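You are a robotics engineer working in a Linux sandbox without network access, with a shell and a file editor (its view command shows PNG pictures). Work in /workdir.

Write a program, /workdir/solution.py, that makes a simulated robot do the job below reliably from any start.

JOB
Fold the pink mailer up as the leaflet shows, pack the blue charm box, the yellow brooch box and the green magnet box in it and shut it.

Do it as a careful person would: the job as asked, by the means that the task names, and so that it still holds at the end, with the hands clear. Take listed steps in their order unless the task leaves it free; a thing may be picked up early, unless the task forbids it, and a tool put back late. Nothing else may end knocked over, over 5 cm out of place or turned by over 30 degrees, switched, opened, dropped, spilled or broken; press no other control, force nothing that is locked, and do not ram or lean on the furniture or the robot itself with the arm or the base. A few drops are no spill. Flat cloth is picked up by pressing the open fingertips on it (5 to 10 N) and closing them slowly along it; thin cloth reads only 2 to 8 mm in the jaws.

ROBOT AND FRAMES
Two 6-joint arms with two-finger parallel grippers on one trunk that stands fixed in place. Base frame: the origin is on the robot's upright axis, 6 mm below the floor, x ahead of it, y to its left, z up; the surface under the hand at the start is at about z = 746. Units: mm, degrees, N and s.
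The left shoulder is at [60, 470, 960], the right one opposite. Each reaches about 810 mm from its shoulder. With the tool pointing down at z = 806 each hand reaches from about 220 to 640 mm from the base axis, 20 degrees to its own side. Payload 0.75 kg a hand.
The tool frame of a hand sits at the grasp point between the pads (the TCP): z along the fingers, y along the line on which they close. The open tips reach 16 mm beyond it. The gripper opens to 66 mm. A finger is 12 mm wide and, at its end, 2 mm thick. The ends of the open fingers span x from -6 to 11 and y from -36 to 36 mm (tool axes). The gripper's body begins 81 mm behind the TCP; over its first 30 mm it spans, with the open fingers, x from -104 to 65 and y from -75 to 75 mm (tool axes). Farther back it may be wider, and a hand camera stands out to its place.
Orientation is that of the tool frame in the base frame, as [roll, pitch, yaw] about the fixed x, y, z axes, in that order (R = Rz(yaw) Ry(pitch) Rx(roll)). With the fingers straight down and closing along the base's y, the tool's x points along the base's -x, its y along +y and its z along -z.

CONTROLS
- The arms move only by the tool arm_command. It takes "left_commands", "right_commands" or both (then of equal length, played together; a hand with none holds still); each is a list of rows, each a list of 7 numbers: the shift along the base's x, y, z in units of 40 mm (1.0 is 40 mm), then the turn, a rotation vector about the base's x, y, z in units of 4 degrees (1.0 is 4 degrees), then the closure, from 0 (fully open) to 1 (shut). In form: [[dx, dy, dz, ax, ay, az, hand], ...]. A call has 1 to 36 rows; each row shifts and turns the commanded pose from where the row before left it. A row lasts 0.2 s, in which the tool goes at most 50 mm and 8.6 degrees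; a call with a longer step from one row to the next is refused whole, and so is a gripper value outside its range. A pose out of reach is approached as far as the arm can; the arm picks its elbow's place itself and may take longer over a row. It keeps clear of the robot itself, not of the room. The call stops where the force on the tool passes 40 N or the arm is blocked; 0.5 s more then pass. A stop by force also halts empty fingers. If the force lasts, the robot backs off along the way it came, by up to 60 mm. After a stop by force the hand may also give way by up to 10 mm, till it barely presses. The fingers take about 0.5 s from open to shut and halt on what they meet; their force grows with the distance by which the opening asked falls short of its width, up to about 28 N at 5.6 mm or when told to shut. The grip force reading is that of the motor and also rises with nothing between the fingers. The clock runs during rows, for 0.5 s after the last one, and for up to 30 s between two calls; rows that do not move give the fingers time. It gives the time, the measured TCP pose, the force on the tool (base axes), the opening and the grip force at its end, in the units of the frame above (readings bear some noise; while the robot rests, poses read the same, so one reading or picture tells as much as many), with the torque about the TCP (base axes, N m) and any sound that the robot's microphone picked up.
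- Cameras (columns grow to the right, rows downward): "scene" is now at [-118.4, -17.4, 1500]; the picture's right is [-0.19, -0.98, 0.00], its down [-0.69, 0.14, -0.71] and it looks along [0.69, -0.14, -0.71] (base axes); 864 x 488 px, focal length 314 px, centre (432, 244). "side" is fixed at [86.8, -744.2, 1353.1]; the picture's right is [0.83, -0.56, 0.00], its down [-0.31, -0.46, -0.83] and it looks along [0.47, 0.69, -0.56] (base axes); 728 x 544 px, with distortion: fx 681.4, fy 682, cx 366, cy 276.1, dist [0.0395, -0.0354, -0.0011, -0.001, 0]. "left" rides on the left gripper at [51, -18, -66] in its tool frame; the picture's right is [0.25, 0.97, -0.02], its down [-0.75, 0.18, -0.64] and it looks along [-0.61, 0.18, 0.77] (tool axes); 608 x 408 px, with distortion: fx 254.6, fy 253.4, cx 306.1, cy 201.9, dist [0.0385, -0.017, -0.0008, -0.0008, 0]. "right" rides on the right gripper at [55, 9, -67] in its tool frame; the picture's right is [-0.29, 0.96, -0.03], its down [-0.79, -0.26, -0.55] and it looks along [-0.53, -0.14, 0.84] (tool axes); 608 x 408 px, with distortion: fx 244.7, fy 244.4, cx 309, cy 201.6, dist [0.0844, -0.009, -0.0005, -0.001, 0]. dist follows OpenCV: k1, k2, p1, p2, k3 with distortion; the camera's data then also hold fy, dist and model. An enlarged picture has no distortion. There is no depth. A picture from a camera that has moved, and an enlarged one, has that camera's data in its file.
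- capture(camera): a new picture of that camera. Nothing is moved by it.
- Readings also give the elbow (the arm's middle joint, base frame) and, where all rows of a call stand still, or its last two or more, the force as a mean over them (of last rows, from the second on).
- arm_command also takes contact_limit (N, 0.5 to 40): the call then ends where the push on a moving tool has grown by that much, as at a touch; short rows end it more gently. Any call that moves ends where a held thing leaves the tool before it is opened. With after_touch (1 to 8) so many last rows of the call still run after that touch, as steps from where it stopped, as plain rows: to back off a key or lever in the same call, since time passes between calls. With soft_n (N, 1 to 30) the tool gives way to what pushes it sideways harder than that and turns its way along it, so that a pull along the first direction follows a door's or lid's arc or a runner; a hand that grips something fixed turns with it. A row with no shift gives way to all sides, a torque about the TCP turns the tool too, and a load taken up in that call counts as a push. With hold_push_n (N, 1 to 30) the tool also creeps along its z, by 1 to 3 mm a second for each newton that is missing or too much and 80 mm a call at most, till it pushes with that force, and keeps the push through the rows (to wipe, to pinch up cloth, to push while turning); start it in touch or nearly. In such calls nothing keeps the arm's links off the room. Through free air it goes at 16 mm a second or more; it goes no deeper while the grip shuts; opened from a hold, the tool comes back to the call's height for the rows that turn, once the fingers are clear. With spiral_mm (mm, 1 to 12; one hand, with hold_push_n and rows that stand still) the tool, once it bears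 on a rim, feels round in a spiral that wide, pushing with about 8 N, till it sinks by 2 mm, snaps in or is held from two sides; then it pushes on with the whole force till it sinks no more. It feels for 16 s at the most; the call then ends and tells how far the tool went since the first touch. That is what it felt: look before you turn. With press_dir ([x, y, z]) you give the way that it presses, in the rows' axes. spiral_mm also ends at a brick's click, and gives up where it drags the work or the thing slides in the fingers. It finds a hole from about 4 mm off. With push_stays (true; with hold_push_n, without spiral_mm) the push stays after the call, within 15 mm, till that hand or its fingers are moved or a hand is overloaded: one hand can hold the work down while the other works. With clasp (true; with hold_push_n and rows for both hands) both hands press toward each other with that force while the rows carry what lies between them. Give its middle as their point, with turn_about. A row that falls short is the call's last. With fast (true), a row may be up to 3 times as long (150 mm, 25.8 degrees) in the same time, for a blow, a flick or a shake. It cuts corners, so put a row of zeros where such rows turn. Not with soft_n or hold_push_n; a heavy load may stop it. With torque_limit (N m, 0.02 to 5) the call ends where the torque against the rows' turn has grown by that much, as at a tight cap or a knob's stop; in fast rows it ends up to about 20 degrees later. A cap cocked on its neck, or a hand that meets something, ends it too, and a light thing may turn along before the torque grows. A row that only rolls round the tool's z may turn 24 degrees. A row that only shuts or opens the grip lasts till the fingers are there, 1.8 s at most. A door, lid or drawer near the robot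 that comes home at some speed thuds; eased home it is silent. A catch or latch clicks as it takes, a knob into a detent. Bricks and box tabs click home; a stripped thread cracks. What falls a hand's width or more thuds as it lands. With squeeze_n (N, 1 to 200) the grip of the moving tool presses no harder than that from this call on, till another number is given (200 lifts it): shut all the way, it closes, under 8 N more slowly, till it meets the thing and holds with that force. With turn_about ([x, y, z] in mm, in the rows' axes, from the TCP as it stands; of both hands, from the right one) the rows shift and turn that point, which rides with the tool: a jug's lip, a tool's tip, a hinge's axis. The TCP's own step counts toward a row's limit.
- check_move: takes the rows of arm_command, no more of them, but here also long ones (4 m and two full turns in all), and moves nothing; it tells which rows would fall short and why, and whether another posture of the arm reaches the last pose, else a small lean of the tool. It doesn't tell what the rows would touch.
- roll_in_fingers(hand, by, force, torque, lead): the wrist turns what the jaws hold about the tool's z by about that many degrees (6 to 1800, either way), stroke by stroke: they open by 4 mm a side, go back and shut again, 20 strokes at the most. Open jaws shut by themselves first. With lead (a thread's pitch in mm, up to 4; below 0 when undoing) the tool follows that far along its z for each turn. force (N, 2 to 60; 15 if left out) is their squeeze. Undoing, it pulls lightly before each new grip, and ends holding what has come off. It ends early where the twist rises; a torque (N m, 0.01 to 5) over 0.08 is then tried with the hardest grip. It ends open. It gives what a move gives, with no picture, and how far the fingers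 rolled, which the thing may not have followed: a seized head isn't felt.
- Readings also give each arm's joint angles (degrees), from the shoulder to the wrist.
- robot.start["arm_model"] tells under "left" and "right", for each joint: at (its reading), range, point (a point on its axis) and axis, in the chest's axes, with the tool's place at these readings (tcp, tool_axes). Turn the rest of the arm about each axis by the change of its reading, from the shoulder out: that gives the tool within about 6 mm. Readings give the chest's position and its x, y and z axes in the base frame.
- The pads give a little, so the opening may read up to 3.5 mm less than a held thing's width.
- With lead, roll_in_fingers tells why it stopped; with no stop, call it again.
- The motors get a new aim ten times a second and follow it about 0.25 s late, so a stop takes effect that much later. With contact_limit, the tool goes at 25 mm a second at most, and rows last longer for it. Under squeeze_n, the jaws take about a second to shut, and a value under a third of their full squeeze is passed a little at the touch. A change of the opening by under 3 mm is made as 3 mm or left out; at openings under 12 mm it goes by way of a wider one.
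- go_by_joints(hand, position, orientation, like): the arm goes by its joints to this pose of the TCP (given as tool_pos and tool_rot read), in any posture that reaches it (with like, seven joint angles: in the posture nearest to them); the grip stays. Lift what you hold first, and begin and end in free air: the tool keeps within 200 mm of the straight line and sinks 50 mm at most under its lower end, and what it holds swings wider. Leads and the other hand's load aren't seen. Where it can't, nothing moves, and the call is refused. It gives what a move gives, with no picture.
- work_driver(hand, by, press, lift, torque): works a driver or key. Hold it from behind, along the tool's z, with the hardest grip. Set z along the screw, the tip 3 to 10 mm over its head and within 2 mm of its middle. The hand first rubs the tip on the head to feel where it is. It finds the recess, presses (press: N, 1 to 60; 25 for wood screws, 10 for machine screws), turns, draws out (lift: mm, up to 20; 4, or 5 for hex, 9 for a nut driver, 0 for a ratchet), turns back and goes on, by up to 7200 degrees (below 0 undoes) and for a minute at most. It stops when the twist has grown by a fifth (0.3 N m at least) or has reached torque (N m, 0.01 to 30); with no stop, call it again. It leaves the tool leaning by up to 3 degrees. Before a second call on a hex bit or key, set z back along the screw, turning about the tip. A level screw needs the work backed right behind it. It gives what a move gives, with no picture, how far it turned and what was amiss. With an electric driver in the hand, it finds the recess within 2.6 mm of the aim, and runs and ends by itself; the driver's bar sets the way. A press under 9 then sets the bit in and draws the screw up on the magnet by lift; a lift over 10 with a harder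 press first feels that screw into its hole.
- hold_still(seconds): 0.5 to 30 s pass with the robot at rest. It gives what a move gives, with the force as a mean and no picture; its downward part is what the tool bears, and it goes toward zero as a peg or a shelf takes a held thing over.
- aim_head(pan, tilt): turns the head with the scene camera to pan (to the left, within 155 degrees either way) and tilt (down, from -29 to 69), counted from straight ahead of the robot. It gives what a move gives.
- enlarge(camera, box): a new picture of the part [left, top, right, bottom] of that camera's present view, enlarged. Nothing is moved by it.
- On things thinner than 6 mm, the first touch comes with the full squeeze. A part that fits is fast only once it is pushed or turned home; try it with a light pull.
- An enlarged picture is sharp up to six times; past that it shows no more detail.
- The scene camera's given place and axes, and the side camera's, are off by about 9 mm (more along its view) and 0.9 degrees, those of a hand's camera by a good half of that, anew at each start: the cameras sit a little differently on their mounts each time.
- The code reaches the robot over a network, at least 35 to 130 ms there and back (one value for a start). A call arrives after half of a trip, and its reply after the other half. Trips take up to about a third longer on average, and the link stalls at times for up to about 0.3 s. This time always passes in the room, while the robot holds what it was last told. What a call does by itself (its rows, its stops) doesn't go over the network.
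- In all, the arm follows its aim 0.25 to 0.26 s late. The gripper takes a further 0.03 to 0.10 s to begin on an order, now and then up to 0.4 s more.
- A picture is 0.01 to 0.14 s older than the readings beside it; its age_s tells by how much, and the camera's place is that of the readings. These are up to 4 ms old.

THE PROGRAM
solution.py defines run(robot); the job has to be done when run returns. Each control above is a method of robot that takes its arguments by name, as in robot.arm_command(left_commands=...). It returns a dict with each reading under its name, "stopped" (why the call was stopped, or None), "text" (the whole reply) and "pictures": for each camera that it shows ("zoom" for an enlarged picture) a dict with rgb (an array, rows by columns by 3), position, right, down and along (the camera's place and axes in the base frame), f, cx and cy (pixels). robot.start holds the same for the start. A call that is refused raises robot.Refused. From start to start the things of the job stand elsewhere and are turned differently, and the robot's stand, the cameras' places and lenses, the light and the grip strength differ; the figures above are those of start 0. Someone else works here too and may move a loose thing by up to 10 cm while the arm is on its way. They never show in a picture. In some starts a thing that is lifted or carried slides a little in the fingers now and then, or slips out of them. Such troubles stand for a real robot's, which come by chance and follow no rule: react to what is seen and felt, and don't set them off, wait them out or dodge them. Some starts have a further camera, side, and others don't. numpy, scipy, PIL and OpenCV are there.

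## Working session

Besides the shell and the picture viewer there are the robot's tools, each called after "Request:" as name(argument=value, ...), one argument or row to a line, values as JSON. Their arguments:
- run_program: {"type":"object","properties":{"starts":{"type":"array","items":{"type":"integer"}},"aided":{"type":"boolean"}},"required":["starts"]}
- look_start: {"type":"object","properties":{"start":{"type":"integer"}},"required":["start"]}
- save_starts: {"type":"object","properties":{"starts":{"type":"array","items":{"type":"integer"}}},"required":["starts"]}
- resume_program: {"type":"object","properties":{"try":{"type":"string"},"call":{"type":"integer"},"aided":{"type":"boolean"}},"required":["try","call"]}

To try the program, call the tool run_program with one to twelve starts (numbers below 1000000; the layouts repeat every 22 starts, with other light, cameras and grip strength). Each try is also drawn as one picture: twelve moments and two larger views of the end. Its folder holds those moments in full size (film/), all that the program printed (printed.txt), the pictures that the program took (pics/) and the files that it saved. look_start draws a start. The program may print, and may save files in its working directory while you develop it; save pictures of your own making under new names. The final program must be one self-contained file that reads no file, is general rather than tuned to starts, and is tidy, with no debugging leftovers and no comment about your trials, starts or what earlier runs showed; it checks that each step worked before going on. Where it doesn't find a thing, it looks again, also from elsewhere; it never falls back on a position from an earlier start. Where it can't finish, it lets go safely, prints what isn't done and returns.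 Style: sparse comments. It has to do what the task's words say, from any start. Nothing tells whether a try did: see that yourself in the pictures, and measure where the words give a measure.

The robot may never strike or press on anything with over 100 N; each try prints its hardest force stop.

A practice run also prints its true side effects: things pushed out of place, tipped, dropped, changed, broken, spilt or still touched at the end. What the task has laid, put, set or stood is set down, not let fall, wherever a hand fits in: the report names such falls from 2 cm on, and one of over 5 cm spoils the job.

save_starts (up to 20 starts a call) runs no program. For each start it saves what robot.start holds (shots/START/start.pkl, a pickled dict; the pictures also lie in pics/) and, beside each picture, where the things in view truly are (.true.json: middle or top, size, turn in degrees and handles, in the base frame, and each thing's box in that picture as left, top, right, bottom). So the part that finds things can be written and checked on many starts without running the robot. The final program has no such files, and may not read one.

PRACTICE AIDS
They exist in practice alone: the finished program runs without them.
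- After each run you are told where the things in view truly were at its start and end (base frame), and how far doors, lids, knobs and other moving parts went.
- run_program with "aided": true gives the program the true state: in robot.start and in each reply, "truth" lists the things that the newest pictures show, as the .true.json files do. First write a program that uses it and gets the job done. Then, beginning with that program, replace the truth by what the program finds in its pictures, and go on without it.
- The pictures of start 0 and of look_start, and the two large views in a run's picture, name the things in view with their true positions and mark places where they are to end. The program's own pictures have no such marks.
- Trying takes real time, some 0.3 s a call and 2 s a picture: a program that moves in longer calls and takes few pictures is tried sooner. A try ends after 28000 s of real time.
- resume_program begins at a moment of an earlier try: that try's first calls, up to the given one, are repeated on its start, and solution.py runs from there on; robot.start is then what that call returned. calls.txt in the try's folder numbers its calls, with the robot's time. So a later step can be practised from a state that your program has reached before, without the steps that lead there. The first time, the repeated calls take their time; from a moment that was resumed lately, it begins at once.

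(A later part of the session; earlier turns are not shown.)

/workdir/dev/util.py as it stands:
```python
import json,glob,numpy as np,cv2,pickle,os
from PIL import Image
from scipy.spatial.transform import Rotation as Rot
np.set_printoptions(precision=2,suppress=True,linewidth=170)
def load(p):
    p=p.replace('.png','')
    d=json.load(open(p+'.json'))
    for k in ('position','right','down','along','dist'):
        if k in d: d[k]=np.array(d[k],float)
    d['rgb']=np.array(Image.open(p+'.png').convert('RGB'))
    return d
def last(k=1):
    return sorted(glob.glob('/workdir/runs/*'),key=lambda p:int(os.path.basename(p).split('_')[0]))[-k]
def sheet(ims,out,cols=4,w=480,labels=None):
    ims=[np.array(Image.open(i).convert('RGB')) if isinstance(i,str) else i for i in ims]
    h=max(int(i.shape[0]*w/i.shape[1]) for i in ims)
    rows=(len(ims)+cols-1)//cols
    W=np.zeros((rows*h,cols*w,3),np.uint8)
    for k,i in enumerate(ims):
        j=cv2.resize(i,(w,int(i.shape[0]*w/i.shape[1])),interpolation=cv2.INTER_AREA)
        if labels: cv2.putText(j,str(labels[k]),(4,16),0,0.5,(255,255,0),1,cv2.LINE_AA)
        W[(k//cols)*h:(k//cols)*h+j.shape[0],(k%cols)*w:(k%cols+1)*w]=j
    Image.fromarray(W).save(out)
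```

```bash
cd /workdir; cut -c1-150 runs/004_start0/printed.txt | sed 's/ 65.9 None//; s/, /,/g' | head -55; ls runs/004_start0; cd dev; python3 -c "
from util import *
f=sorted(glob.glob(last()+'/pics/*zoom.png')); g=sorted(glob.glob(last()+'/pics/*right.png'))[1:3]
ims=[(255*(load(i)['rgb']/255.)**0.55).astype('u1') for i in f+g]
sheet(ims,'/workdir/pics/s.png',2,760)"
```

```text
/workdir/runs/004_start0 ['.link','solution.py','printed.txt','pics'] True
s 0.0 [356.8,-218.5,1070.3] [-179.4,-0.6,-179.9] [-0.6,0.4,-0.3] [40.3,6.4,0.0,80.1,0.0,94.4,40.2]
[0,0,-120] 1.4 [357.4,-219.0,956.6] [179.9,0.1,180.0] [1.4,1.0,4.3] [40.1,8.5,0.0,99.2,0.1,72.2,40.0]
[0,0,0] 2.1 [357.8,-218.9,955.6] [179.9,0.1,180.0] [1.3,1.7,5.1] [40.1,8.6,0.0,99.3,0.1,72.0,40.0]
[0,0,0] 3.7 [357.8,-218.9,955.6] [179.9,0.1,180.0] [1.4,2.6,4.6] [40.1,8.6,0.0,99.3,0.1,72.0,40.0]
[3. 0. 0.] 4.5 [358.4,-219.4,953.0] [-179.9,-0.2,180.0] [-3.1,-0.4,1.7] [40.0,9.0,0.0,99.3,0.1,72.0,39.9]
[3. 0. 0.] 5.2 [359.6,-220.9,951.5] [-179.7,-0.4,-180.0] [-8.0,-5.7,-3.0] [39.7,9.2,0.0,99.3,0.1,72.1,39.6]
[3. 0. 0.] 6.0 [362.1,-220.6,951.2] [-179.7,-0.4,-180.0] [-8.2,-5.9,-2.7] [39.5,9.6,0.0,98.8,0.1,72.1,39.5]
[3. 0. 0.] 6.7 [364.6,-220.1,952.0] [-179.7,-0.4,-180.0] [-9.1,-6.4,-3.0] [39.3,10.0,0.0,98.2,0.1,72.4,39.3]
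[3. 0. 0.] 7.5 [368.4,-220.3,951.3] [-179.7,-0.4,-180.0] [-9.4,-5.6,-3.1] [39.0,10.5,0.0,97.5,0.1,72.5,38.9]
[3. 0. 0.] 8.2 [371.6,-220.1,950.8] [-179.7,-0.4,-180.0] [-8.5,-7.3,-2.5] [38.7,11.1,0.0,96.9,0.1,72.6,38.6]
[-3. -0. -0.] 9.0 [371.6,-220.1,950.8] [-179.7,-0.4,-180.0] [-2.0,-2.0,-1.2] [38.7,11.1,0.0,96.9,0.1,72.6,38.6]
[-3. -0. -0.] 9.8 [370.3,-219.2,950.5] [-179.6,-0.5,-179.9] [5.7,3.4,2.5] [38.9,11.1,0.0,96.9,0.1,72.6,38.8]
[-3. -0. -0.] 10.5 [365.7,-219.0,947.2] [-179.2,-1.0,-179.9] [7.7,5.2,1.3] [39.4,11.1,0.0,97.6,0.1,72.6,39.2]
[-3. -0. -0.] 11.3 [362.9,-219.4,943.7] [-178.9,-1.4,-179.9] [9.8,6.6,0.7] [39.6,11.1,0.0,98.3,0.1,72.4,39.5]
[-3. -0. -0.] 12.1 [359.7,-219.7,943.9] [-178.9,-1.4,-179.9] [8.9,7.7,1.3] [39.9,10.6,0.0,98.9,0.1,72.3,39.7]
[-3. -0. -0.] 12.8 [356.9,-220.4,944.2] [-178.9,-1.4,-179.9] [8.3,7.6,0.6] [40.0,10.2,0.0,99.4,0.1,72.2,39.9]
[-3. -0. -0.] 13.6 [354.0,-219.8,944.2] [-178.9,-1.4,-179.9] [9.1,7.8,1.1] [40.3,9.9,0.0,99.9,0.1,72.0,40.2]
[-3. -0. -0.] 14.3 [351.2,-219.6,944.2] [-178.9,-1.4,-179.9] [9.5,6.8,0.9] [40.7,9.5,0.0,100.4,0.1,71.9,40.5]
[0. 3. 0.] 15.1 [350.1,-218.4,944.0] [-178.9,-1.4,-179.9] [2.0,1.9,-1.3] [40.9,9.5,0.0,100.4,0.1,71.9,40.7]
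[0. 3. 0.] 15.9 [347.6,-215.7,944.2] [-178.8,-1.4,-179.9] [-4.6,-3.2,-4.2] [41.5,9.5,0.0,100.4,0.1,71.9,41.3]
[0. 3. 0.] 16.6 [348.2,-211.8,947.1] [-179.2,-0.9,-179.9] [-4.1,-4.6,-3.7] [41.8,9.5,0.0,99.8,0.1,72.0,41.7]
[0. 3. 0.] 17.4 [349.4,-208.9,950.1] [-179.5,-0.6,-179.9] [-6.3,-7.7,-3.3] [42.0,9.5,0.0,99.2,0.1,72.1,41.8]
[0. 3. 0.] 18.1 [349.2,-206.5,951.7] [-179.7,-0.4,-179.9] [-7.1,-7.7,-3.3] [42.3,9.5,0.0,98.8,0.1,72.2,42.2]
[0. 3. 0.] 18.9 [349.0,-203.5,952.8] [-179.7,-0.4,-179.9] [-7.2,-8.0,-2.6] [42.7,9.8,0.0,98.3,0.1,72.5,42.5]
[-0. -3. -0.] 19.6 [349.1,-203.3,953.0] [-179.7,-0.4,-179.9] [-0.6,0.8,1.1] [42.7,9.8,0.0,98.2,0.1,72.5,42.6]
[-0. -3. -0.] 20.4 [349.6,-206.0,951.0] [-179.5,-0.5,180.0] [3.5,4.4,3.5] [42.4,9.8,0.0,98.6,0.0,72.3,42.3]
[-0. -3. -0.] 21.2 [349.8,-208.9,949.1] [-179.4,-0.7,180.0] [5.7,4.8,2.6] [42.0,9.8,0.0,99.0,0.0,72.2,42.0]
[-0. -3. -0.] 21.9 [349.1,-211.3,946.6] [-179.1,-1.0,-180.0] [6.7,7.7,1.2] [41.8,9.8,0.0,99.5,0.0,72.1,41.7]
[-0. -3. -0.] 22.7 [349.4,-214.3,944.6] [-178.9,-1.2,-180.0] [8.3,7.6,1.6] [41.5,9.8,0.0,100.0,0.0,71.9,41.4]
[-0. -3. -0.] 23.5 [349.9,-218.2,943.6] [-178.8,-1.4,-180.0] [9.1,9.1,1.1] [41.0,9.5,0.0,100.5,0.0,71.8,40.9]
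[-0. -3. -0.] 24.2 [349.9,-221.2,944.0] [-178.8,-1.4,-180.0] [8.1,7.6,1.5] [40.6,9.2,0.0,101.0,0.0,71.7,40.6]
[-0. -3. -0.] 25.0 [350.2,-223.2,944.3] [-178.8,-1.4,-180.0] [8.6,8.0,0.6] [40.4,9.0,0.0,101.2,0.0,71.7,40.3]
[0. 0. 3.] 25.7 [350.2,-224.3,946.5] [-179.0,-1.2,180.0] [6.9,5.5,-1.7] [40.3,8.6,0.0,101.2,0.0,71.8,40.2]
[0. 0. 3.] 26.5 [349.4,-225.8,947.5] [-178.7,-1.5,180.0] [2.3,3.1,-4.0] [40.1,8.4,0.0,101.2,0.0,72.3,40.1]
[0. 0. 3.] 27.2 [348.2,-226.9,948.3] [-178.5,-1.8,-180.0] [-0.8,0.1,-5.9] [40.1,8.3,0.0,101.2,0.0,72.8,40.1]
[0. 0. 3.] 28.0 [347.4,-227.7,951.4] [-178.5,-1.8,-180.0] [-0.6,-0.8,-6.4] [40.1,8.0,0.0,101.1,0.0,73.3,40.1]
[0. 0. 3.] 28.8 [347.9,-227.3,953.8] [-178.5,-1.8,-180.0] [-1.5,0.0,-5.6] [40.1,7.9,0.0,100.6,0.0,73.9,40.0]
[0. 0. 3.] 29.5 [347.7,-227.5,957.8] [-178.5,-1.8,-180.0] [-0.8,-0.3,-7.4] [40.1,7.7,0.0,100.2,0.0,74.5,40.0]
[-0. -0. -3.] 30.3 [347.9,-227.2,957.9] [-178.5,-1.7,-180.0] [1.5,1.7,-2.0] [40.1,7.7,0.0,100.2,0.0,74.4,40.0]
[-0. -0. -3.] 31.0 [349.3,-226.1,957.5] [-178.9,-1.3,-180.0] [3.0,3.8,0.1] [40.1,7.7,0.0,100.2,0.0,73.9,40.0]
[-0. -0. -3.] 31.8 [350.7,-225.1,957.6] [-179.2,-1.0,-180.0] [5.3,4.3,1.4] [40.1,7.7,0.0,100.2,0.0,73.4,40.0]
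[-0. -0. -3.] 32.6 [351.3,-224.7,955.8] [-179.4,-0.8,-180.0] [6.2,3.9,2.5] [40.1,7.7,0.0,100.5,0.0,72.8,40.0]
[-0. -0. -3.] 33.3 [350.8,-224.9,953.7] [-179.4,-0.7,180.0] [5.5,4.0,2.0] [40.1,7.7,0.0,100.9,0.0,72.3,40.0]
[-0. -0. -3.] 34.1 [350.7,-225.1,951.7] [-179.5,-0.6,180.0] [5.8,4.1,3.1] [40.1,7.7,0.0,101.3,0.0,71.8,40.0]
[-0. -0. -3.] 34.9 [351.0,-224.8,950.5] [-179.7,-0.4,-180.0] [4.2,2.7,3.2] [40.1,7.7,0.0,101.6,0.0,71.3,40.0]
[-0. -0. -3.] 35.6 [350.5,-224.9,948.0] [-179.8,-0.3,180.0] [4.3,1.7,2.5] [40.1,7.7,0.0,102.1,0.0,70.6,40.0]
[0,0,100] 37.0 [351.6,-223.8,1033.0] [-178.5,-1.8,180.0] [-0.6,-1.3,-5.7] [40.1,5.9,0.0,87.8,0.0,88.6,40.0]
[0,0,0] 37.7 [351.9,-223.8,1034.8] [-178.5,-1.7,-180.0] [-0.4,-1.7,-5.6] [40.1,5.9,0.0,87.5,0.0,88.9,40.0]
[-81.9 123.8  85.2] 44.3 [266.7,-103.7,1126.6] [-99.4,44.4,-10.4] [-6.8,-4.7,-1.4] [41.0,-15.0,0.0,127.6,102.8,46.3,-160.2]
[0,0,0] 45.9 [266.9,-103.6,1126.5] [-99.4,44.4,-10.2] [-7.2,-5.9,-1.9] [41.0,-15.0,0.0,127.6,102.8,46.4,-160.3]
[0,0,0] 47.9 [267.6,-102.9,1127.5] [-99.2,44.3,-10.1] [-6.3,-5.1,-1.3] [41.0,-14.8,0.0,127.3,102.8,46.4,-160.3] 0.0 None
[ 2.4  2.9 -7.5] 54.7 [274.2,-98.5,1125.3] [99.1,46.3,179.7] [2.1,0.3,1.1] [42.6,-14.5,0.0,127.7,106.9,42.5,-74.4] 65.7 None
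[0,0,0] 56.3 [274.2,-98.5,1125.3] [99.1,46.0,179.7] [0.3,-0.6,2.7] [42.6,-14.5,0.0,127.7,106.9,42.5,-74.2] 65.7 None
[0,0,0] 58.4 [274.2,-98.5,1125.2] [99.1,46.0,179.7] [2.3,2.0,1.7] [42.6,-14.5,0.0,127.7,106.9,42.5,-74.2] 0.0 None
calls.txt
film
film.png
pics
printed.txt
solution.py
test.txt
```

View /workdir/pics/s.png

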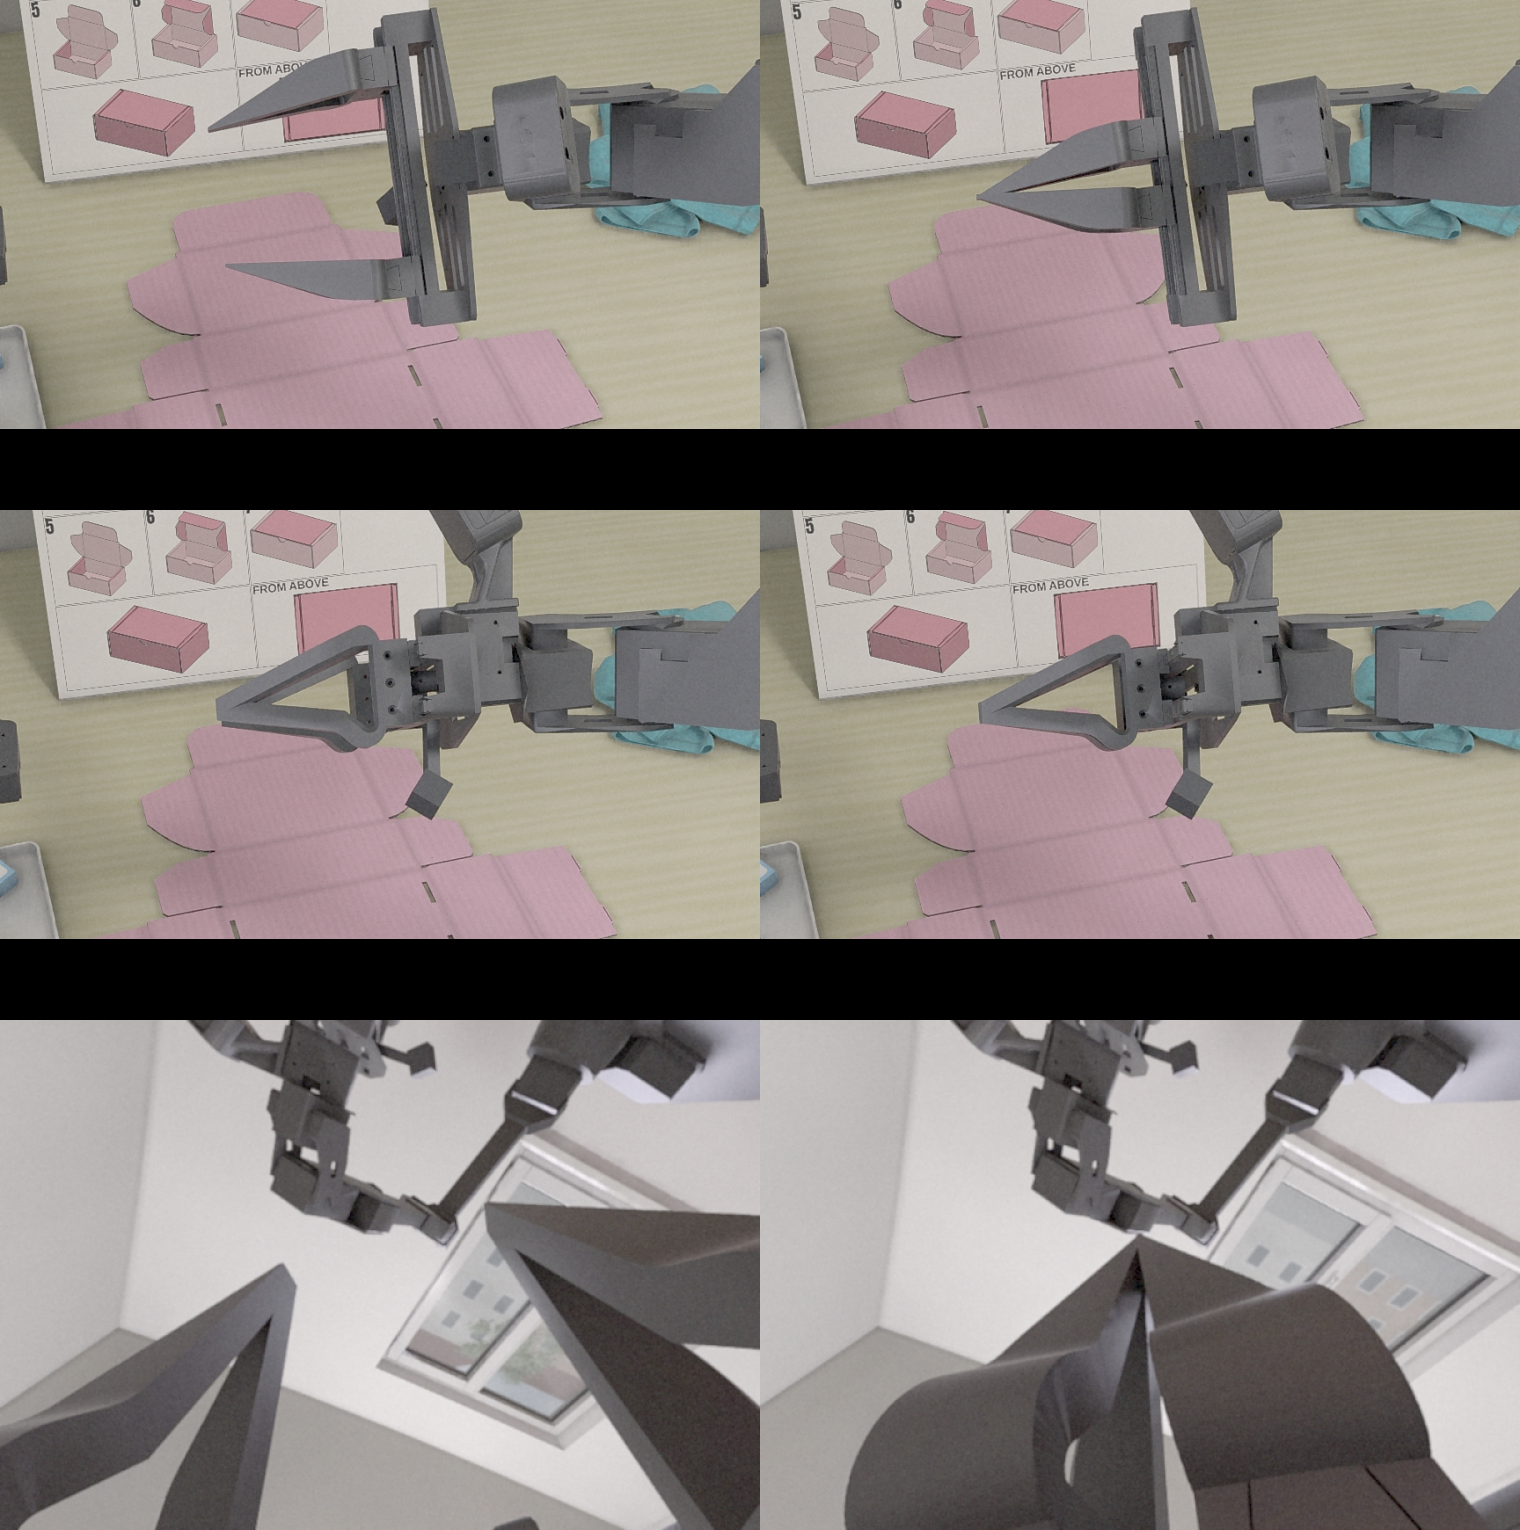

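```bash
cd /workdir; mkdir -p src exp; cat > src/kin0.py <<'EOF'
import numpy as np, cv2, pickle
from scipy.spatial.transform import Rotation as Rot
def rot(axis, deg):
    return Rot.from_rotvec(np.asarray(axis, float) * deg, degrees=True).as_matrix()
def rz(a):
    c, s = np.cos(np.radians(a)), np.sin(np.radians(a)); return np.array([[c, -s, 0], [s, c, 0], [0, 0, 1.]])
def ry(a):
    c, s = np.cos(np.radians(a)), np.sin(np.radians(a)); return np.array([[c, 0, s], [0, 1., 0], [-s, 0, c]])
def rx(a):
    c, s = np.cos(np.radians(a)), np.sin(np.radians(a)); return np.array([[1., 0, 0], [0, c, -s], [0, s, c]])
def rv(R): return Rot.from_matrix(R).as_rotvec(degrees=True)
UP, BEND, FORE, HAND = 305.94, 11.31, 300.0, 199.7
def chain(q, s):
    p0 = np.array([60, -470. * s, 960]); A = rz(s * q[0]); p1 = p0 + (A @ ry(q[1] + BEND))[:, 2] * UP
    B = A @ ry(q[1] + q[2]); p2 = p1 + B[:, 2] * FORE; C = B @ rz(s * q[3]); D = C @ ry(q[4]); R = D @ rz(s * q[5])
    p = p2 + R[:, 2] * HAND
    ax = np.array([s * A[:, 2], A[:, 1], A[:, 1], s * B[:, 2], C[:, 1], s * R[:, 2]])
    return p, R, ax, np.array([p0, p0, p1, p2, p2, p2])
def fk(q, s): return chain(q, s)[:2]
def ik(p, R, s, near):
    w = p - R[:, 2] * HAND - [60, -470. * s, 960]; d = np.linalg.norm(w)
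    az = np.degrees(np.arctan2(w[1], w[0])); el = np.degrees(np.arctan2(np.hypot(w[0], w[1]), w[2]))
    a = np.degrees(np.arccos(np.clip((UP**2 + d*d - FORE**2) / (2 * UP * d), -1, 1))); b = np.degrees(np.arccos(np.clip((FORE**2 + d*d - UP**2) / (2 * FORE * d), -1, 1)))
    q1 = el - a - BEND; q2 = el + b - q1
    W = (rz(az) @ ry(q1 + q2)).T @ R
    return np.array([s * az, q1, q2, s * np.degrees(np.arctan2(W[1, 2], W[0, 2])), np.degrees(np.arccos(W[2, 2])), s * np.degrees(np.arctan2(W[2, 1], -W[2, 0]))])
def pose(r, n): return np.array(r[n + '_tool_pos']), Rot.from_euler('xyz', r[n + '_tool_rot'], degrees=True).as_matrix()
def joints(r, n): return np.delete(r[n + '_joint angles'], 2)
EOF
cat > exp/cal.py <<'EOF'
def run(robot):
    T={t['name']:t for t in robot.start['truth']}
    m=np.array(T['pink mailer']['centre']); yaw=T['pink mailer']['yaw']+90
    S={'left':-1,'right':1}; cmd={n:pose(robot.start,n) for n in S}; log=[]
    def go(n,p,R,g=0):
        q0=ik(*cmd[n],S[n],None); q1=ik(p,R,S[n],None); k=int(max(np.abs(q1-q0).sum()/7,np.linalg.norm(p-cmd[n][0])/30,4))+1
        rows=[]; p0=cmd[n][0]
        for i in range(1,k+1):
            a,B=fk(q0+(q1-q0)*i/k,S[n]); a=p0+(p-p0)*i/k
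            rows.append([*((a-cmd[n][0])/40),*(rv(B@cmd[n][1].T)/4),g]); cmd[n]=(a,B)
        rows+=[[0]*6+[g]]*3
        for i in range(0,len(rows),36): r=robot.arm_command(**{n+'_commands':rows[i:i+36]})
        if r['stopped'] or 'short' in r['text']: print(r['text'])
        r.pop('truth',None); log.append(dict(n=n,cmd=cmd[n],r=r)); return r
    D=ry(180)
    go('left',np.array([330,300,1050.]),D); go('right',np.array([250,-720,1050.]),D)
    r=robot.aim_head(pan=-18,tilt=52); print(r['text'][-200:])
    c=robot.capture(camera='scene')['pictures']['scene']; print({k:v for k,v in c.items() if k!='rgb'})
    def zoom(p,w):
        q=p-c['position']; u=c['cx']+c['f']*(q@c['right'])/(q@c['along']); v=c['cy']+c['f']*(q@c['down'])/(q@c['along'])
        return robot.enlarge(camera='scene',box=[u-w,v-w*.56,u+w,v+w*.56])['pictures']['zoom']
    Z=[zoom(m+rz(yaw)@[60,0,0],130)]+[zoom(m+rz(yaw)@o,72) for o in ([0,110,0],[0,-110,0],[180,0,0])]
    rng=np.random.default_rng(1)
    n='right'; k=0
    while k<45:
        R=rot(np.r_[rng.uniform(-1,1,2),0],35)@rz(rng.uniform(-180,180))@D
        look=R@[-.53,-.14,.84]; look=R@[-.3,0,.95]
        if look[2]>-.6: continue
        p=m+rz(yaw)@[rng.uniform(-30,150),rng.uniform(-100,100),0]-look*rng.uniform(100,230)
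        q=ik(p,R,1,None)
        if np.linalg.norm(fk(q,1)[0]-p)>.1 or q[1]>60 or abs(q[5])>160 or not 25<q[4]<115 or p[2]<m[2]+85 or (p[0]<330 and p[2]<900) or p[0]>560 or q[2]>145: continue
        go(n,p,R); log[-1]['pic']=robot.capture(camera=n)['pictures'][n]
        if k%3==0: log[-1]['zoom']=zoom(p,72)
        k+=1
    pickle.dump(dict(log=log,Z=Z,T=T,start=robot.start),open('log.pkl','wb'))
EOF
cat src/kin0.py exp/cal.py > solution.py
```

```text
(no output)
```

Request:
run_program(
  starts=[0,8],
  aided=true,
)

```text
start 0: the program ran to its end; ended at 365 s after 131 calls; force stops 0; side effects: none; picture: runs/005_start0/film.png
truly, at the start (base frame, mm): pink mailer middle [407.0, -212.0, 747.0], turned -87.0 degrees; blue charm box middle [514.0, 93.0, 759.0], turned -51.0 degrees; pink mailer inside top [411.0, -212.0, 749.0], turned -87.0 degrees; yellow brooch box middle [340.0, 71.0, 759.0], turned -22.0 degrees; green magnet box middle [420.0, 90.0, 759.0], turned 131.0 degrees; white order tray middle [423.0, 79.0, 752.0], turned -85.0 degrees; pink mailer left inner wall middle [397.0, -18.0, 747.0], turned to 0.0 degrees (shut 90.0, open 0.0); pink mailer left wall top middle [398.0, -52.0, 747.0], turned to 0.0 degrees (shut 90.0, open 0.0); pink mailer left outer wall middle [400.0, -87.0, 747.0], turned to -0.0 degrees (shut 90.0, open 0.0); pink mailer left front ear middle [314.0, -102.0, 747.0], turned to -0.0 degrees (shut 90.0, open 0.0); pink mailer front wall middle [320.0, -217.0, 747.0], turned to 0.0 degrees (shut 90.0, open 0.0); pink mailer left back ear middle [487.0, -92.0, 747.0], turned to 0.0 degrees (shut 90.0, open 0.0); apple doll arm middle [542.0, 261.0, 767.0], turned -87.0 degrees; pink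 mailer right front ear middle [327.0, -332.0, 747.0], turned to -0.0 degrees (shut 90.0, open 0.0); pink mailer right outer wall middle [414.0, -337.0, 747.0], turned to -0.0 degrees (shut 90.0, open 0.0); pink mailer back wall middle [495.0, -207.0, 747.0], turned to -0.0 degrees (shut 90.0, open 0.0)
truly, at the end (base frame, mm): pink mailer middle [407.0, -212.0, 747.0], turned -87.0 degrees; blue charm box middle [514.0, 93.0, 759.0], turned -51.0 degrees; pink mailer inside top [411.0, -212.0, 749.0], turned -87.0 degrees; yellow brooch box middle [340.0, 71.0, 759.0], turned -22.0 degrees; green magnet box middle [420.0, 90.0, 759.0], turned 131.0 degrees; pink mailer front wall middle [320.0, -217.0, 747.0], turned to 0.0 degrees (shut 90.0, open 0.0); pink mailer right front ear middle [327.0, -332.0, 747.0], turned to -0.0 degrees (shut 90.0, open 0.0); pink mailer left front ear middle [314.0, -102.0, 747.0], turned to -0.0 degrees (shut 90.0, open 0.0); pink mailer right outer wall middle [414.0, -337.0, 747.0], turned to -0.0 degrees (shut 90.0, open 0.0); pink mailer left outer wall middle [400.0, -87.0, 747.0], turned to -0.0 degrees (shut 90.0, open 0.0); pink mailer back wall middle [495.0, -207.0, 747.0], turned to -0.0 degrees (shut 90.0, open 0.0); pink mailer right wall top middle [416.0, -372.0, 747.0], turned to 0.0 degrees (shut 90.0, open 0.0); pink mailer left wall top middle [398.0, -52.0, 747.0], turned to 0.0 degrees (shut 90.0, open 0.0); pink mailer right back ear middle [500.0, -322.0, 747.0], turned to 0.0 degrees (shut 90.0, open 0.0); pink mailer left back ear middle [487.0, -92.0, 747.0], turned to 0.0 degrees (shut 90.0, open 0.0); pink mailer right inner wall middle [418.0, -406.0, 747.0], turned to 0.0 degrees (shut 90.0, open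 0.0)
truly, parts that move: pink mailer left inner wall turns from 90 (shut) to 0 (open) degrees: 0 at the start, 0 to 0 on the way, 0 at the end; pink mailer left wall top turns from 90 (shut) to 0 (open) degrees: 0 at the start, 0 to 0 on the way, 0 at the end; pink mailer left outer wall turns from 90 (shut) to 0 (open) degrees: -0 at the start, -0 to -0 on the way, -0 at the end; pink mailer left front ear turns from 90 (shut) to 0 (open) degrees: -0 at the start, -0 to -0 on the way, -0 at the end; pink mailer front wall turns from 90 (shut) to 0 (open) degrees: 0 at the start, 0 to 0 on the way, 0 at the end; pink mailer left back ear turns from 90 (shut) to 0 (open) degrees: 0 at the start, 0 to 0 on the way, 0 at the end; pink mailer right front ear turns from 90 (shut) to 0 (open) degrees: -0 at the start, -0 to -0 on the way, -0 at the end; pink mailer right outer wall turns from 90 (shut) to 0 (open) degrees: -0 at the start, -0 to -0 on the way, -0 at the end
 -8.0, 0.0, 100.1, 0.9, 89.1, -53.5]
right_elbow: [69.9, -484.0, 1265.1]
chest position: [0.1, 0.1, 959.9]
chest axes: [[1.0, 0.0, 0.0], [0.0, 1.0, 0.0], [0.0, 0.0, 1.0]]
head pan, tilt: [-18.0, 52.0]
{'position': array([-128. ,  -25.7, 1489.5]), 'right': array([-0.3091, -0.951 ,  0.    ]), 'down': array([-0.749 ,  0.2434, -0.6162]), 'along': array([ 0.586 , -0.1905, -0.7876]), 'f': 314.1, 'cx': 432.0, 'cy': 244.0, 'age_s': 0.031}

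start 8: the program ran to its end; ended at 386 s after 135 calls; force stops 0; side effects: none; picture: runs/005_start8/film.png
truly, at the start (base frame, mm): pink mailer middle [382.0, -274.0, 749.0], turned -105.0 degrees; blue charm box middle [364.0, 36.0, 761.0], turned 144.0 degrees; pink mailer inside top [386.0, -275.0, 750.0], turned -105.0 degrees; yellow brooch box middle [371.0, 110.0, 761.0], turned -3.0 degrees; green magnet box middle [364.0, 187.0, 761.0], turned -46.0 degrees; pink mailer front wall middle [297.0, -251.0, 749.0], turned to 0.0 degrees (shut 90.0, open 0.0); pink mailer left front ear middle [329.0, -140.0, 749.0], turned to -0.0 degrees (shut 90.0, open 0.0); pink mailer left outer wall middle [415.0, -153.0, 749.0], turned to -0.0 degrees (shut 90.0, open 0.0); pink mailer back wall middle [467.0, -297.0, 749.0], turned to -0.0 degrees (shut 90.0, open 0.0); pink mailer right front ear middle [268.0, -362.0, 749.0], turned to -0.0 degrees (shut 90.0, open 0.0); white order tray middle [371.0, 116.0, 753.0], turned 175.0 degrees; pink mailer right outer wall middle [349.0, -394.0, 749.0], turned to -0.0 degrees (shut 90.0, open 0.0); pink mailer left wall top middle [424.0, -119.0, 749.0], turned to 0.0 degrees (shut 90.0, open 0.0); pink mailer left back ear middle [496.0, -186.0, 749.0], turned to 0.0 degrees (shut 90.0, open 0.0); pink mailer right wall top middle [340.0, -428.0, 749.0], turned to 0.0 degrees (shut 90.0, open 0.0); pink mailer left inner wall middle [433.0, -86.0, 749.0], turned to 0.0 degrees (shut 90.0, open 0.0)
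truly, at the end (base frame, mm): pink mailer middle [382.0, -274.0, 749.0], turned -105.0 degrees; blue charm box middle [364.0, 36.0, 761.0], turned 144.0 degrees; pink mailer inside top [386.0, -275.0, 750.0], turned -105.0 degrees; yellow brooch box middle [371.0, 110.0, 761.0], turned -3.0 degrees; green magnet box middle [364.0, 187.0, 761.0], turned -46.0 degrees; pink mailer back wall middle [467.0, -297.0, 749.0], turned to -0.0 degrees (shut 90.0, open 0.0); pink mailer left back ear middle [496.0, -186.0, 749.0], turned to 0.0 degrees (shut 90.0, open 0.0); pink mailer lid middle [550.0, -320.0, 749.0], turned to -0.0 degrees (shut 90.0, open 0.0); pink mailer left outer wall middle [415.0, -153.0, 749.0], turned to -0.0 degrees (shut 90.0, open 0.0); pink mailer left lid wing middle [578.0, -218.0, 749.0], turned to 0.0 degrees (shut 90.0, open 0.0); pink mailer left wall top middle [424.0, -119.0, 749.0], turned to 0.0 degrees (shut 90.0, open 0.0); pink mailer right back ear middle [435.0, -407.0, 749.0], turned to 0.0 degrees (shut 90.0, open 0.0); pink mailer front wall middle [297.0, -251.0, 749.0], turned to 0.0 degrees (shut 90.0, open 0.0); pink mailer left inner wall middle [433.0, -86.0, 749.0], turned to 0.0 degrees (shut 90.0, open 0.0); pink mailer left front ear middle [329.0, -140.0, 749.0], turned to -0.0 degrees (shut 90.0, open 0.0); pink mailer right lid wing middle [523.0, -421.0, 749.0], turned to 0.0 degrees (shut 90.0, open 0.0)
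truly, parts that move: pink mailer front wall turns from 90 (shut) to 0 (open) degrees: 0 at the start, 0 to 0 on the way, 0 at the end; pink mailer left front ear turns from 90 (shut) to 0 (open) degrees: -0 at the start, -0 to -0 on the way, -0 at the end; pink mailer left outer wall turns from 90 (shut) to 0 (open) degrees: -0 at the start, -0 to -0 on the way, -0 at the end; pink mailer back wall turns from 90 (shut) to 0 (open) degrees: -0 at the start, -0 to -0 on the way, -0 at the end; pink mailer right front ear turns from 90 (shut) to 0 (open) degrees: -0 at the start, -0 to -0 on the way, -0 at the end; pink mailer right outer wall turns from 90 (shut) to 0 (open) degrees: -0 at the start, -0 to -0 on the way, -0 at the end; pink mailer left wall top turns from 90 (shut) to 0 (open) degrees: 0 at the start, 0 to 0 on the way, 0 at the end; pink mailer left back ear turns from 90 (shut) to 0 (open) degrees: 0 at the start, 0 to 0 on the way, 0 at the end
-8.5, 0.0, 101.6, 0.8, 87.9, -53.8]
right_elbow: [69.0, -482.0, 1266.1]
chest position: [-0.1, 0.0, 960.1]
chest axes: [[1.0, 0.0, 0.0], [0.0, 1.0, 0.0], [0.0, 0.0, 1.0]]
head pan, tilt: [-17.9, 52.1]
{'position': array([-126.5,  -26.1, 1487. ]), 'right': array([-0.308 , -0.9514,  0.    ]), 'down': array([-0.7504,  0.243 , -0.6147]), 'along': array([ 0.5848, -0.1894, -0.7887]), 'f': 371.7, 'cx': 432.0, 'cy': 244.0, 'age_s': 0.032}
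```

```bash
cd /workdir/dev; cat > a1.py <<'EOF'
from util import *
exec(open('../src/kin0.py').read())
for run in ('005_start0','005_start8'):
    D=pickle.load(open(f'../runs/{run}/log.pkl','rb'))
    E=[];TT=[];X=[]
    for l in D['log'][1:]:
        r=l['r']; q=ik(*pose(r,'right'),1,None); qc=ik(*l['cmd'],1,None)
        X.append(q-joints(r,'right'))
        p,R,ax,pt=chain(q,1); tau=np.cross(ax,(p-pt)/1000)@r['right_force']+ax@r['right_moment']
        E.append(qc-q);TT.append(tau)
    E=np.array(E);TT=np.array(TT)
    print('ik-joints',np.mean(X,0),np.std(X,0))
    print(E[1:7]); print('pos',[np.median(e[e>0]).round(2) for e in E.T],'neg',[np.median(e[e<0]).round(2) for e in E.T])
    for j in range(6):
        k=np.polyfit(E[:,j],TT[:,j],1); print(j,k,np.std(TT[:,j]-np.polyval(k,E[:,j])).round(3))
    if run.endswith('0'): sheet([l['pic']['rgb'] for l in D['log'] if 'pic' in l][:12],'/workdir/pics/s.png',4,380)
EOF
python3 a1.py | sed 's/np.float64//g'
```

```text
ik-joints [-0.   -0.09  0.12  0.   -0.04  0.05] [0.03 0.05 0.07 0.07 0.06 0.07]
[[-0.31  2.09 -4.07  0.65  1.92  0.42]
 [ 0.18 -1.43  0.61 -1.52 -0.69  0.52]
 [ 0.1   0.68 -0.27 -0.73 -0.41  0.08]
 [-0.25 -0.49 -0.11 -1.33 -0.28  1.03]
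 [-0.48  0.35  0.1  -1.   -2.3   0.22]
 [-0.02 -0.4   0.83 -1.64 -1.74  1.14]]
pos [(0.18), (0.56), (0.83), (0.51), (0.65), (0.61)] neg [(-0.48), (-0.8), (-0.48), (-0.92), (-1.07), (-0.66)]
0 [ 0.21 -0.03] 0.716
1 [0.   0.42] 0.939
2 [-0.47 -0.03] 3.04
3 [0.02 0.03] 0.293
4 [-0.03  0.  ] 2.03
5 [0.01 0.01] 0.038
ik-joints [-0.   -0.09  0.11  0.   -0.04  0.04] [0.04 0.04 0.06 0.07 0.06 0.09]
[[ 0.33  0.84 -1.65  0.86  0.6   0.56]
 [ 0.99 -0.7  -0.12 -1.27 -0.13  1.27]
 [ 0.68  0.26  0.45 -0.26 -0.54  0.2 ]
 [ 1.55 -0.59  0.45 -2.97 -0.17  3.71]
 [ 0.07  0.88 -1.58  0.44  0.66  0.27]
 [ 0.67 -1.79  0.88 -1.14 -2.02  1.35]]
pos [(0.99), (0.48), (0.68), (0.88), (0.74), (0.88)] neg [(-0.24), (-0.89), (-0.87), (-0.8), (-0.75), (-0.32)]
0 [-0.16  0.02] 0.656
1 [-0.05  0.29] 1.013
2 [-1.46 -0.22] 2.607
3 [-0.02 -0.02] 0.322
4 [0.23 0.25] 1.797
5 [ 0.01 -0.01] 0.041
```

View /workdir/pics/s.png

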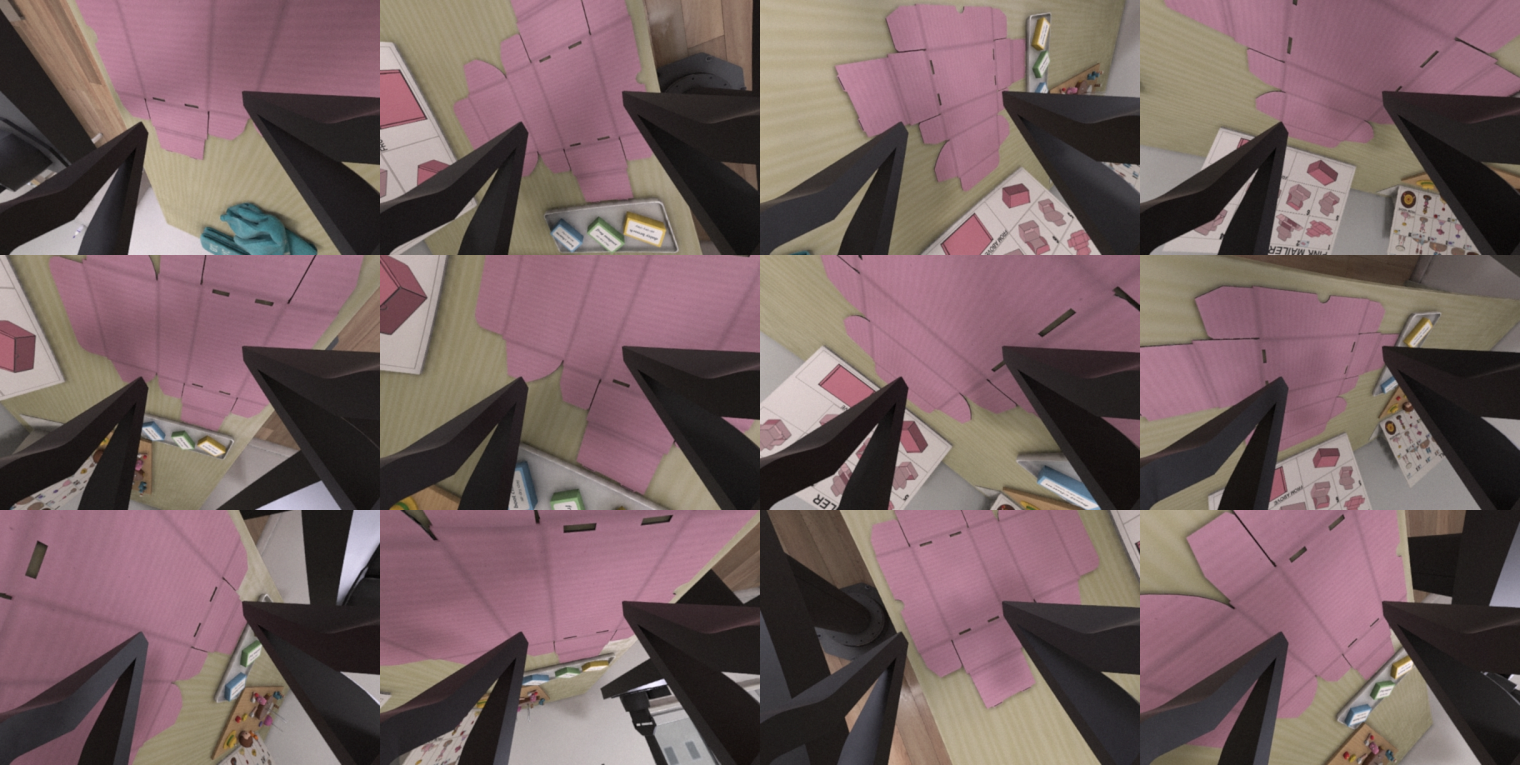

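```bash
cd /workdir/dev; cat > a2.py <<'EOF'
from util import *
exec(open('../src/kin0.py').read())
D=pickle.load(open(f'../runs/005_start0/log.pkl','rb'))
t=0
for l in D['log'][1:16]:
    r=l['r']; p,R=pose(r,'right'); q=ik(p,R,1,None); qc=ik(*l['cmd'],1,None)
    print(round(r['time']-t,1),(l['cmd'][0]-p).round(1),rv(l['cmd'][1]@R.T).round(1),(qc-q).round(1),np.round(r['right_force']),r['right_moment']); t=r['time']
import re,ast
print()
p0=None
for line in open('../runs/004_start0/printed.txt').read().split('\n')[1:47]:
    g=re.findall(r'\[[^\]]*\]',line)
    if p0 is None:
        p0=np.array(eval(g[0])); R0=Rot.from_euler('xyz',eval(g[1]),degrees=True).as_matrix(); E=[];TT=[]; continue
    p0=p0+np.array(g[0][1:-1].replace(',',' ').split(),float)
    q=ik(np.array(eval(g[1])),Rot.from_euler('xyz',eval(g[2]),degrees=True).as_matrix(),1,None)
    E.append(ik(p0,R0,1,None)-q); p,R,ax,pt=chain(q,1); TT.append(np.cross(ax,(p-pt)/1000)@eval(g[3]))
E=np.array(E);TT=np.array(TT); print(E.min(0),E.max(0))
for j in (0,1,2,4):
    k=np.polyfit(E[:,j],TT[:,j],1); print(j,k,np.std(TT[:,j]-np.polyval(k,E[:,j])).round(3))
EOF
python3 a2.py
```

```text
11.9 [ 0.7 -1.3 -4.6] [-1.6 -0.  -0.1] [ 0.6 -0.5  1.4 -1.  -2.2  0.7] [-4.  8. -5.] [0.04, 0.09, -0.04]
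14.8 [ 4.3  1.8 -0.2] [ 0.4  0.2 -0.7] [-0.3  2.1 -4.1  0.7  1.9  0.4] [-20. -12.  -2.] [0.17, -0.17, 0.03]
11.2 [ 2.9 -1.6  8.8] [ 0.5 -2.1  0.5] [ 0.2 -1.4  0.6 -1.5 -0.7  0.5] [ 8. 10.  0.] [-0.12, 0.12, -0.11]
5.1 [ 1.4 -1.8 -4.9] [-0.8  0.2  0.2] [ 0.1  0.7 -0.3 -0.7 -0.4  0.1] [2. 0. 3.] [-0.05, 0.11, 0.1]
8.7 [ 4.6 -1.   5.3] [ 0.3 -1.3 -0.3] [-0.3 -0.5 -0.1 -1.3 -0.3  1. ] [ 8.  6. -1.] [-0.13, 0.11, -0.11]
6.7 [ 8.9 -2.  -0.8] [ 0.2 -2.  -0.2] [-0.5  0.3  0.1 -1.  -2.3  0.2] [-10.  -5.  -2.] [0.02, -0.21, 0.0]
7.0 [5.4 0.6 2.2] [ 0.5 -2.   0.5] [-0.  -0.4  0.8 -1.6 -1.7  1.1] [-6. -9.  1.] [0.04, 0.08, -0.07]
6.5 [ 7.3  3.  13. ] [ 1.4 -1.6 -0.5] [-0.4 -1.  -0.8 -0.8  0.2  0.7] [ 6. 10. -4.] [-0.1, 0.06, -0.13]
10.4 [ 7.6 -4.1  1. ] [-0.6 -0.8 -0.3] [-0.9  0.5 -0.9 -0.9 -0.1 -0.1] [ 8.  5. -0.] [-0.02, 0.14, 0.12]
6.0 [11.9  0.   0.9] [-0.5 -1.1  0.7] [-0.1  1.4 -3.4 -1.1  1.1  0.3] [-13.  -4.   1.] [0.06, -0.19, -0.07]
4.9 [11.3 -4.  13.4] [ 0.2 -3.3 -0.4] [-0.6 -1.8 -0.2 -0.3 -1.2 -0.6] [11.  2. -4.] [0.01, 0.2, 0.04]
11.0 [ 8.1 -5.5  1. ] [ 1.1 -0.5  0.4] [-2.7  1.4 -0.9  2.5  1.7 -4.6] [ 8.  1. -2.] [0.06, 0.04, 0.12]
12.3 [ 7.9 -1.8  0.4] [-0.4 -1.7  0.9] [-0.   0.5 -1.5 -1.2 -0.3 -0.8] [-13.  -4.   0.] [0.07, -0.14, -0.11]
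11.6 [ 9.  -1.3 13.5] [ 2.6 -0.5 -0.2] [-1.3 -2.3  0.6  0.3 -1.4 -0.7] [ 5.  8. -4.] [0.1, -0.02, 0.06]
13.7 [ 9.4 -7.  -1.8] [ 0.9 -2.1 -0.3] [-1.1 -0.1  0.5  0.5 -2.3 -1.9] [-9. -3.  1.] [-0.1, 0.19, 0.11]

[-0.27 -1.06 -1.23 -0.15 -0.19 -0.35] [ 0.33  1.07  0.22 -0.01  0.6   0.39]
0 [-1.    0.09] 0.283
1 [-0.12  0.08] 1.235
2 [-5.81 -3.15] 1.087
4 [ 4.96 -1.32] 1.037
```

```bash
cd /workdir; cat > exp/t2.py <<'EOF'
def run(robot):
    out=open('o.txt','w')
    def mv(d,n=1,ro=(0,0,0),tag=None,z=0):
        r=robot.arm_command(right_commands=[list(np.array(d)/40/n)+list(np.array(ro)/4/n)+[0]]*n+[[0]*7]*z)
        if tag: print(tag,r['time'],r['right_tool_pos'],r['right_tool_rot'],r['right_force'],r['stopped'],file=out)
        return r
    def ref(tag):
        mv([-20,-20,20],5); mv([20,20,-20],5,tag=tag,z=3)
    mv([0,0,-120],4); ref('a'); ref('a')
    print(robot.check_move(right_commands=[[0]*7]),file=out)
    print(robot.check_move(right_commands=[[1,0,0,0,0,0,0]]*9)['text'],file=out)
    for i in range(2): mv([100,0,0],30); mv([-100,0,0],5); ref('round')
    for i in range(2): mv([160,0,0],4); mv([-160,0,0],20); ref('fast out')
    for i in range(2): mv([160,0,0],20); mv([-160,0,0],4); ref('fast in')
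    for i in range(2): mv([160,0,0],20,z=3); mv([-160,0,0],20,z=3); ref('slow')
    for i in range(2): mv([0,0,0],10,(40,0,0)); mv([0,0,0],10,(-40,0,0)); ref('rotx')
    for i in range(2): mv([0,0,0],10,(0,40,0)); mv([0,0,0],10,(0,-40,0)); ref('roty')
    for i in range(2): mv([0,0,0],10,(0,-40,0)); mv([0,0,0],10,(0,40,0)); ref('-roty')
    for i in range(2): mv([0,0,0],10,(0,0,80)); mv([0,0,0],10,(0,0,-80)); ref('rotz')
    for i in range(2): mv([0,0,-160],5); mv([0,0,160],5); ref('down')
    for i in range(2): robot.capture(camera='right'); ref('cap')
    for i in range(2): robot.hold_still(seconds=2); ref('hold')
    for i in range(2): robot.aim_head(pan=10*i,tilt=50); ref('head')
    for i in range(2): robot.arm_command(left_commands=[[0,.5,0,0,0,0,0]]); ref('other')
    out.close()
EOF
cat src/kin0.py exp/t2.py > solution.py
```

```text
(no output)
```

Request:
run_program(
  starts=[0],
  aided=true,
)

```text
start 0: the program ran to its end; ended at 223 s after 103 calls; force stops 0; side effects: none; picture: runs/006_start0/film.png
truly, at the start (base frame, mm): pink mailer middle [407.0, -212.0, 747.0], turned -87.0 degrees; blue charm box middle [514.0, 93.0, 759.0], turned -51.0 degrees; pink mailer inside top [411.0, -212.0, 749.0], turned -87.0 degrees; yellow brooch box middle [340.0, 71.0, 759.0], turned -22.0 degrees; green magnet box middle [420.0, 90.0, 759.0], turned 131.0 degrees; white order tray middle [423.0, 79.0, 752.0], turned -85.0 degrees; pink mailer left inner wall middle [397.0, -18.0, 747.0], turned to 0.0 degrees (shut 90.0, open 0.0); pink mailer left wall top middle [398.0, -52.0, 747.0], turned to 0.0 degrees (shut 90.0, open 0.0); pink mailer left outer wall middle [400.0, -87.0, 747.0], turned to -0.0 degrees (shut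 90.0, open 0.0); pink mailer left front ear middle [314.0, -102.0, 747.0], turned to -0.0 degrees (shut 90.0, open 0.0); pink mailer front wall middle [320.0, -217.0, 747.0], turned to 0.0 degrees (shut 90.0, open 0.0); pink mailer left back ear middle [487.0, -92.0, 747.0], turned to 0.0 degrees (shut 90.0, open 0.0); apple doll arm middle [542.0, 261.0, 767.0], turned -87.0 degrees; pink mailer right front ear middle [327.0, -332.0, 747.0], turned to -0.0 degrees (shut 90.0, open 0.0); pink mailer right outer wall middle [414.0, -337.0, 747.0], turned to -0.0 degrees (shut 90.0, open 0.0); pink mailer back wall middle [495.0, -207.0, 747.0], turned to -0.0 degrees (shut 90.0, open 0.0)
truly, at the end (base frame, mm): pink mailer middle [407.0, -212.0, 747.0], turned -87.0 degrees; blue charm box middle [514.0, 93.0, 759.0], turned -51.0 degrees; pink mailer inside top [411.0, -212.0, 749.0], turned -87.0 degrees; yellow brooch box middle [340.0, 71.0, 759.0], turned -22.0 degrees; green magnet box middle [420.0, 90.0, 759.0], turned 131.0 degrees; pink mailer front wall middle [320.0, -217.0, 747.0], turned to 0.0 degrees (shut 90.0, open 0.0); pink mailer right front ear middle [327.0, -332.0, 747.0], turned to -0.0 degrees (shut 90.0, open 0.0); pink mailer left front ear middle [314.0, -102.0, 747.0], turned to -0.0 degrees (shut 90.0, open 0.0); pink mailer right outer wall middle [414.0, -337.0, 747.0], turned to -0.0 degrees (shut 90.0, open 0.0); white order tray middle [423.0, 79.0, 752.0], turned -85.0 degrees; pink mailer left outer wall middle [400.0, -87.0, 747.0], turned to -0.0 degrees (shut 90.0, open 0.0); pink mailer back wall middle [495.0, -207.0, 747.0], turned to -0.0 degrees (shut 90.0, open 0.0); pink mailer right wall top middle [416.0, -372.0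, 747.0], turned to 0.0 degrees (shut 90.0, open 0.0); pink mailer left wall top middle [398.0, -52.0, 747.0], turned to 0.0 degrees (shut 90.0, open 0.0); pink mailer right back ear middle [500.0, -322.0, 747.0], turned to 0.0 degrees (shut 90.0, open 0.0); pink mailer left inner wall middle [397.0, -18.0, 747.0], turned to 0.0 degrees (shut 90.0, open 0.0)
truly, parts that move: pink mailer left inner wall turns from 90 (shut) to 0 (open) degrees: 0 at the start, 0 to 0 on the way, 0 at the end; pink mailer left wall top turns from 90 (shut) to 0 (open) degrees: 0 at the start, 0 to 0 on the way, 0 at the end; pink mailer left outer wall turns from 90 (shut) to 0 (open) degrees: -0 at the start, -0 to -0 on the way, -0 at the end; pink mailer left front ear turns from 90 (shut) to 0 (open) degrees: -0 at the start, -0 to -0 on the way, -0 at the end; pink mailer front wall turns from 90 (shut) to 0 (open) degrees: 0 at the start, 0 to 0 on the way, 0 at the end; pink mailer left back ear turns from 90 (shut) to 0 (open) degrees: 0 at the start, 0 to 0 on the way, 0 at the end; pink mailer right front ear turns from 90 (shut) to 0 (open) degrees: -0 at the start, -0 to -0 on the way, -0 at the end; pink mailer right outer wall turns from 90 (shut) to 0 (open) degrees: -0 at the start, -0 to -0 on the way, -0 at the end
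```

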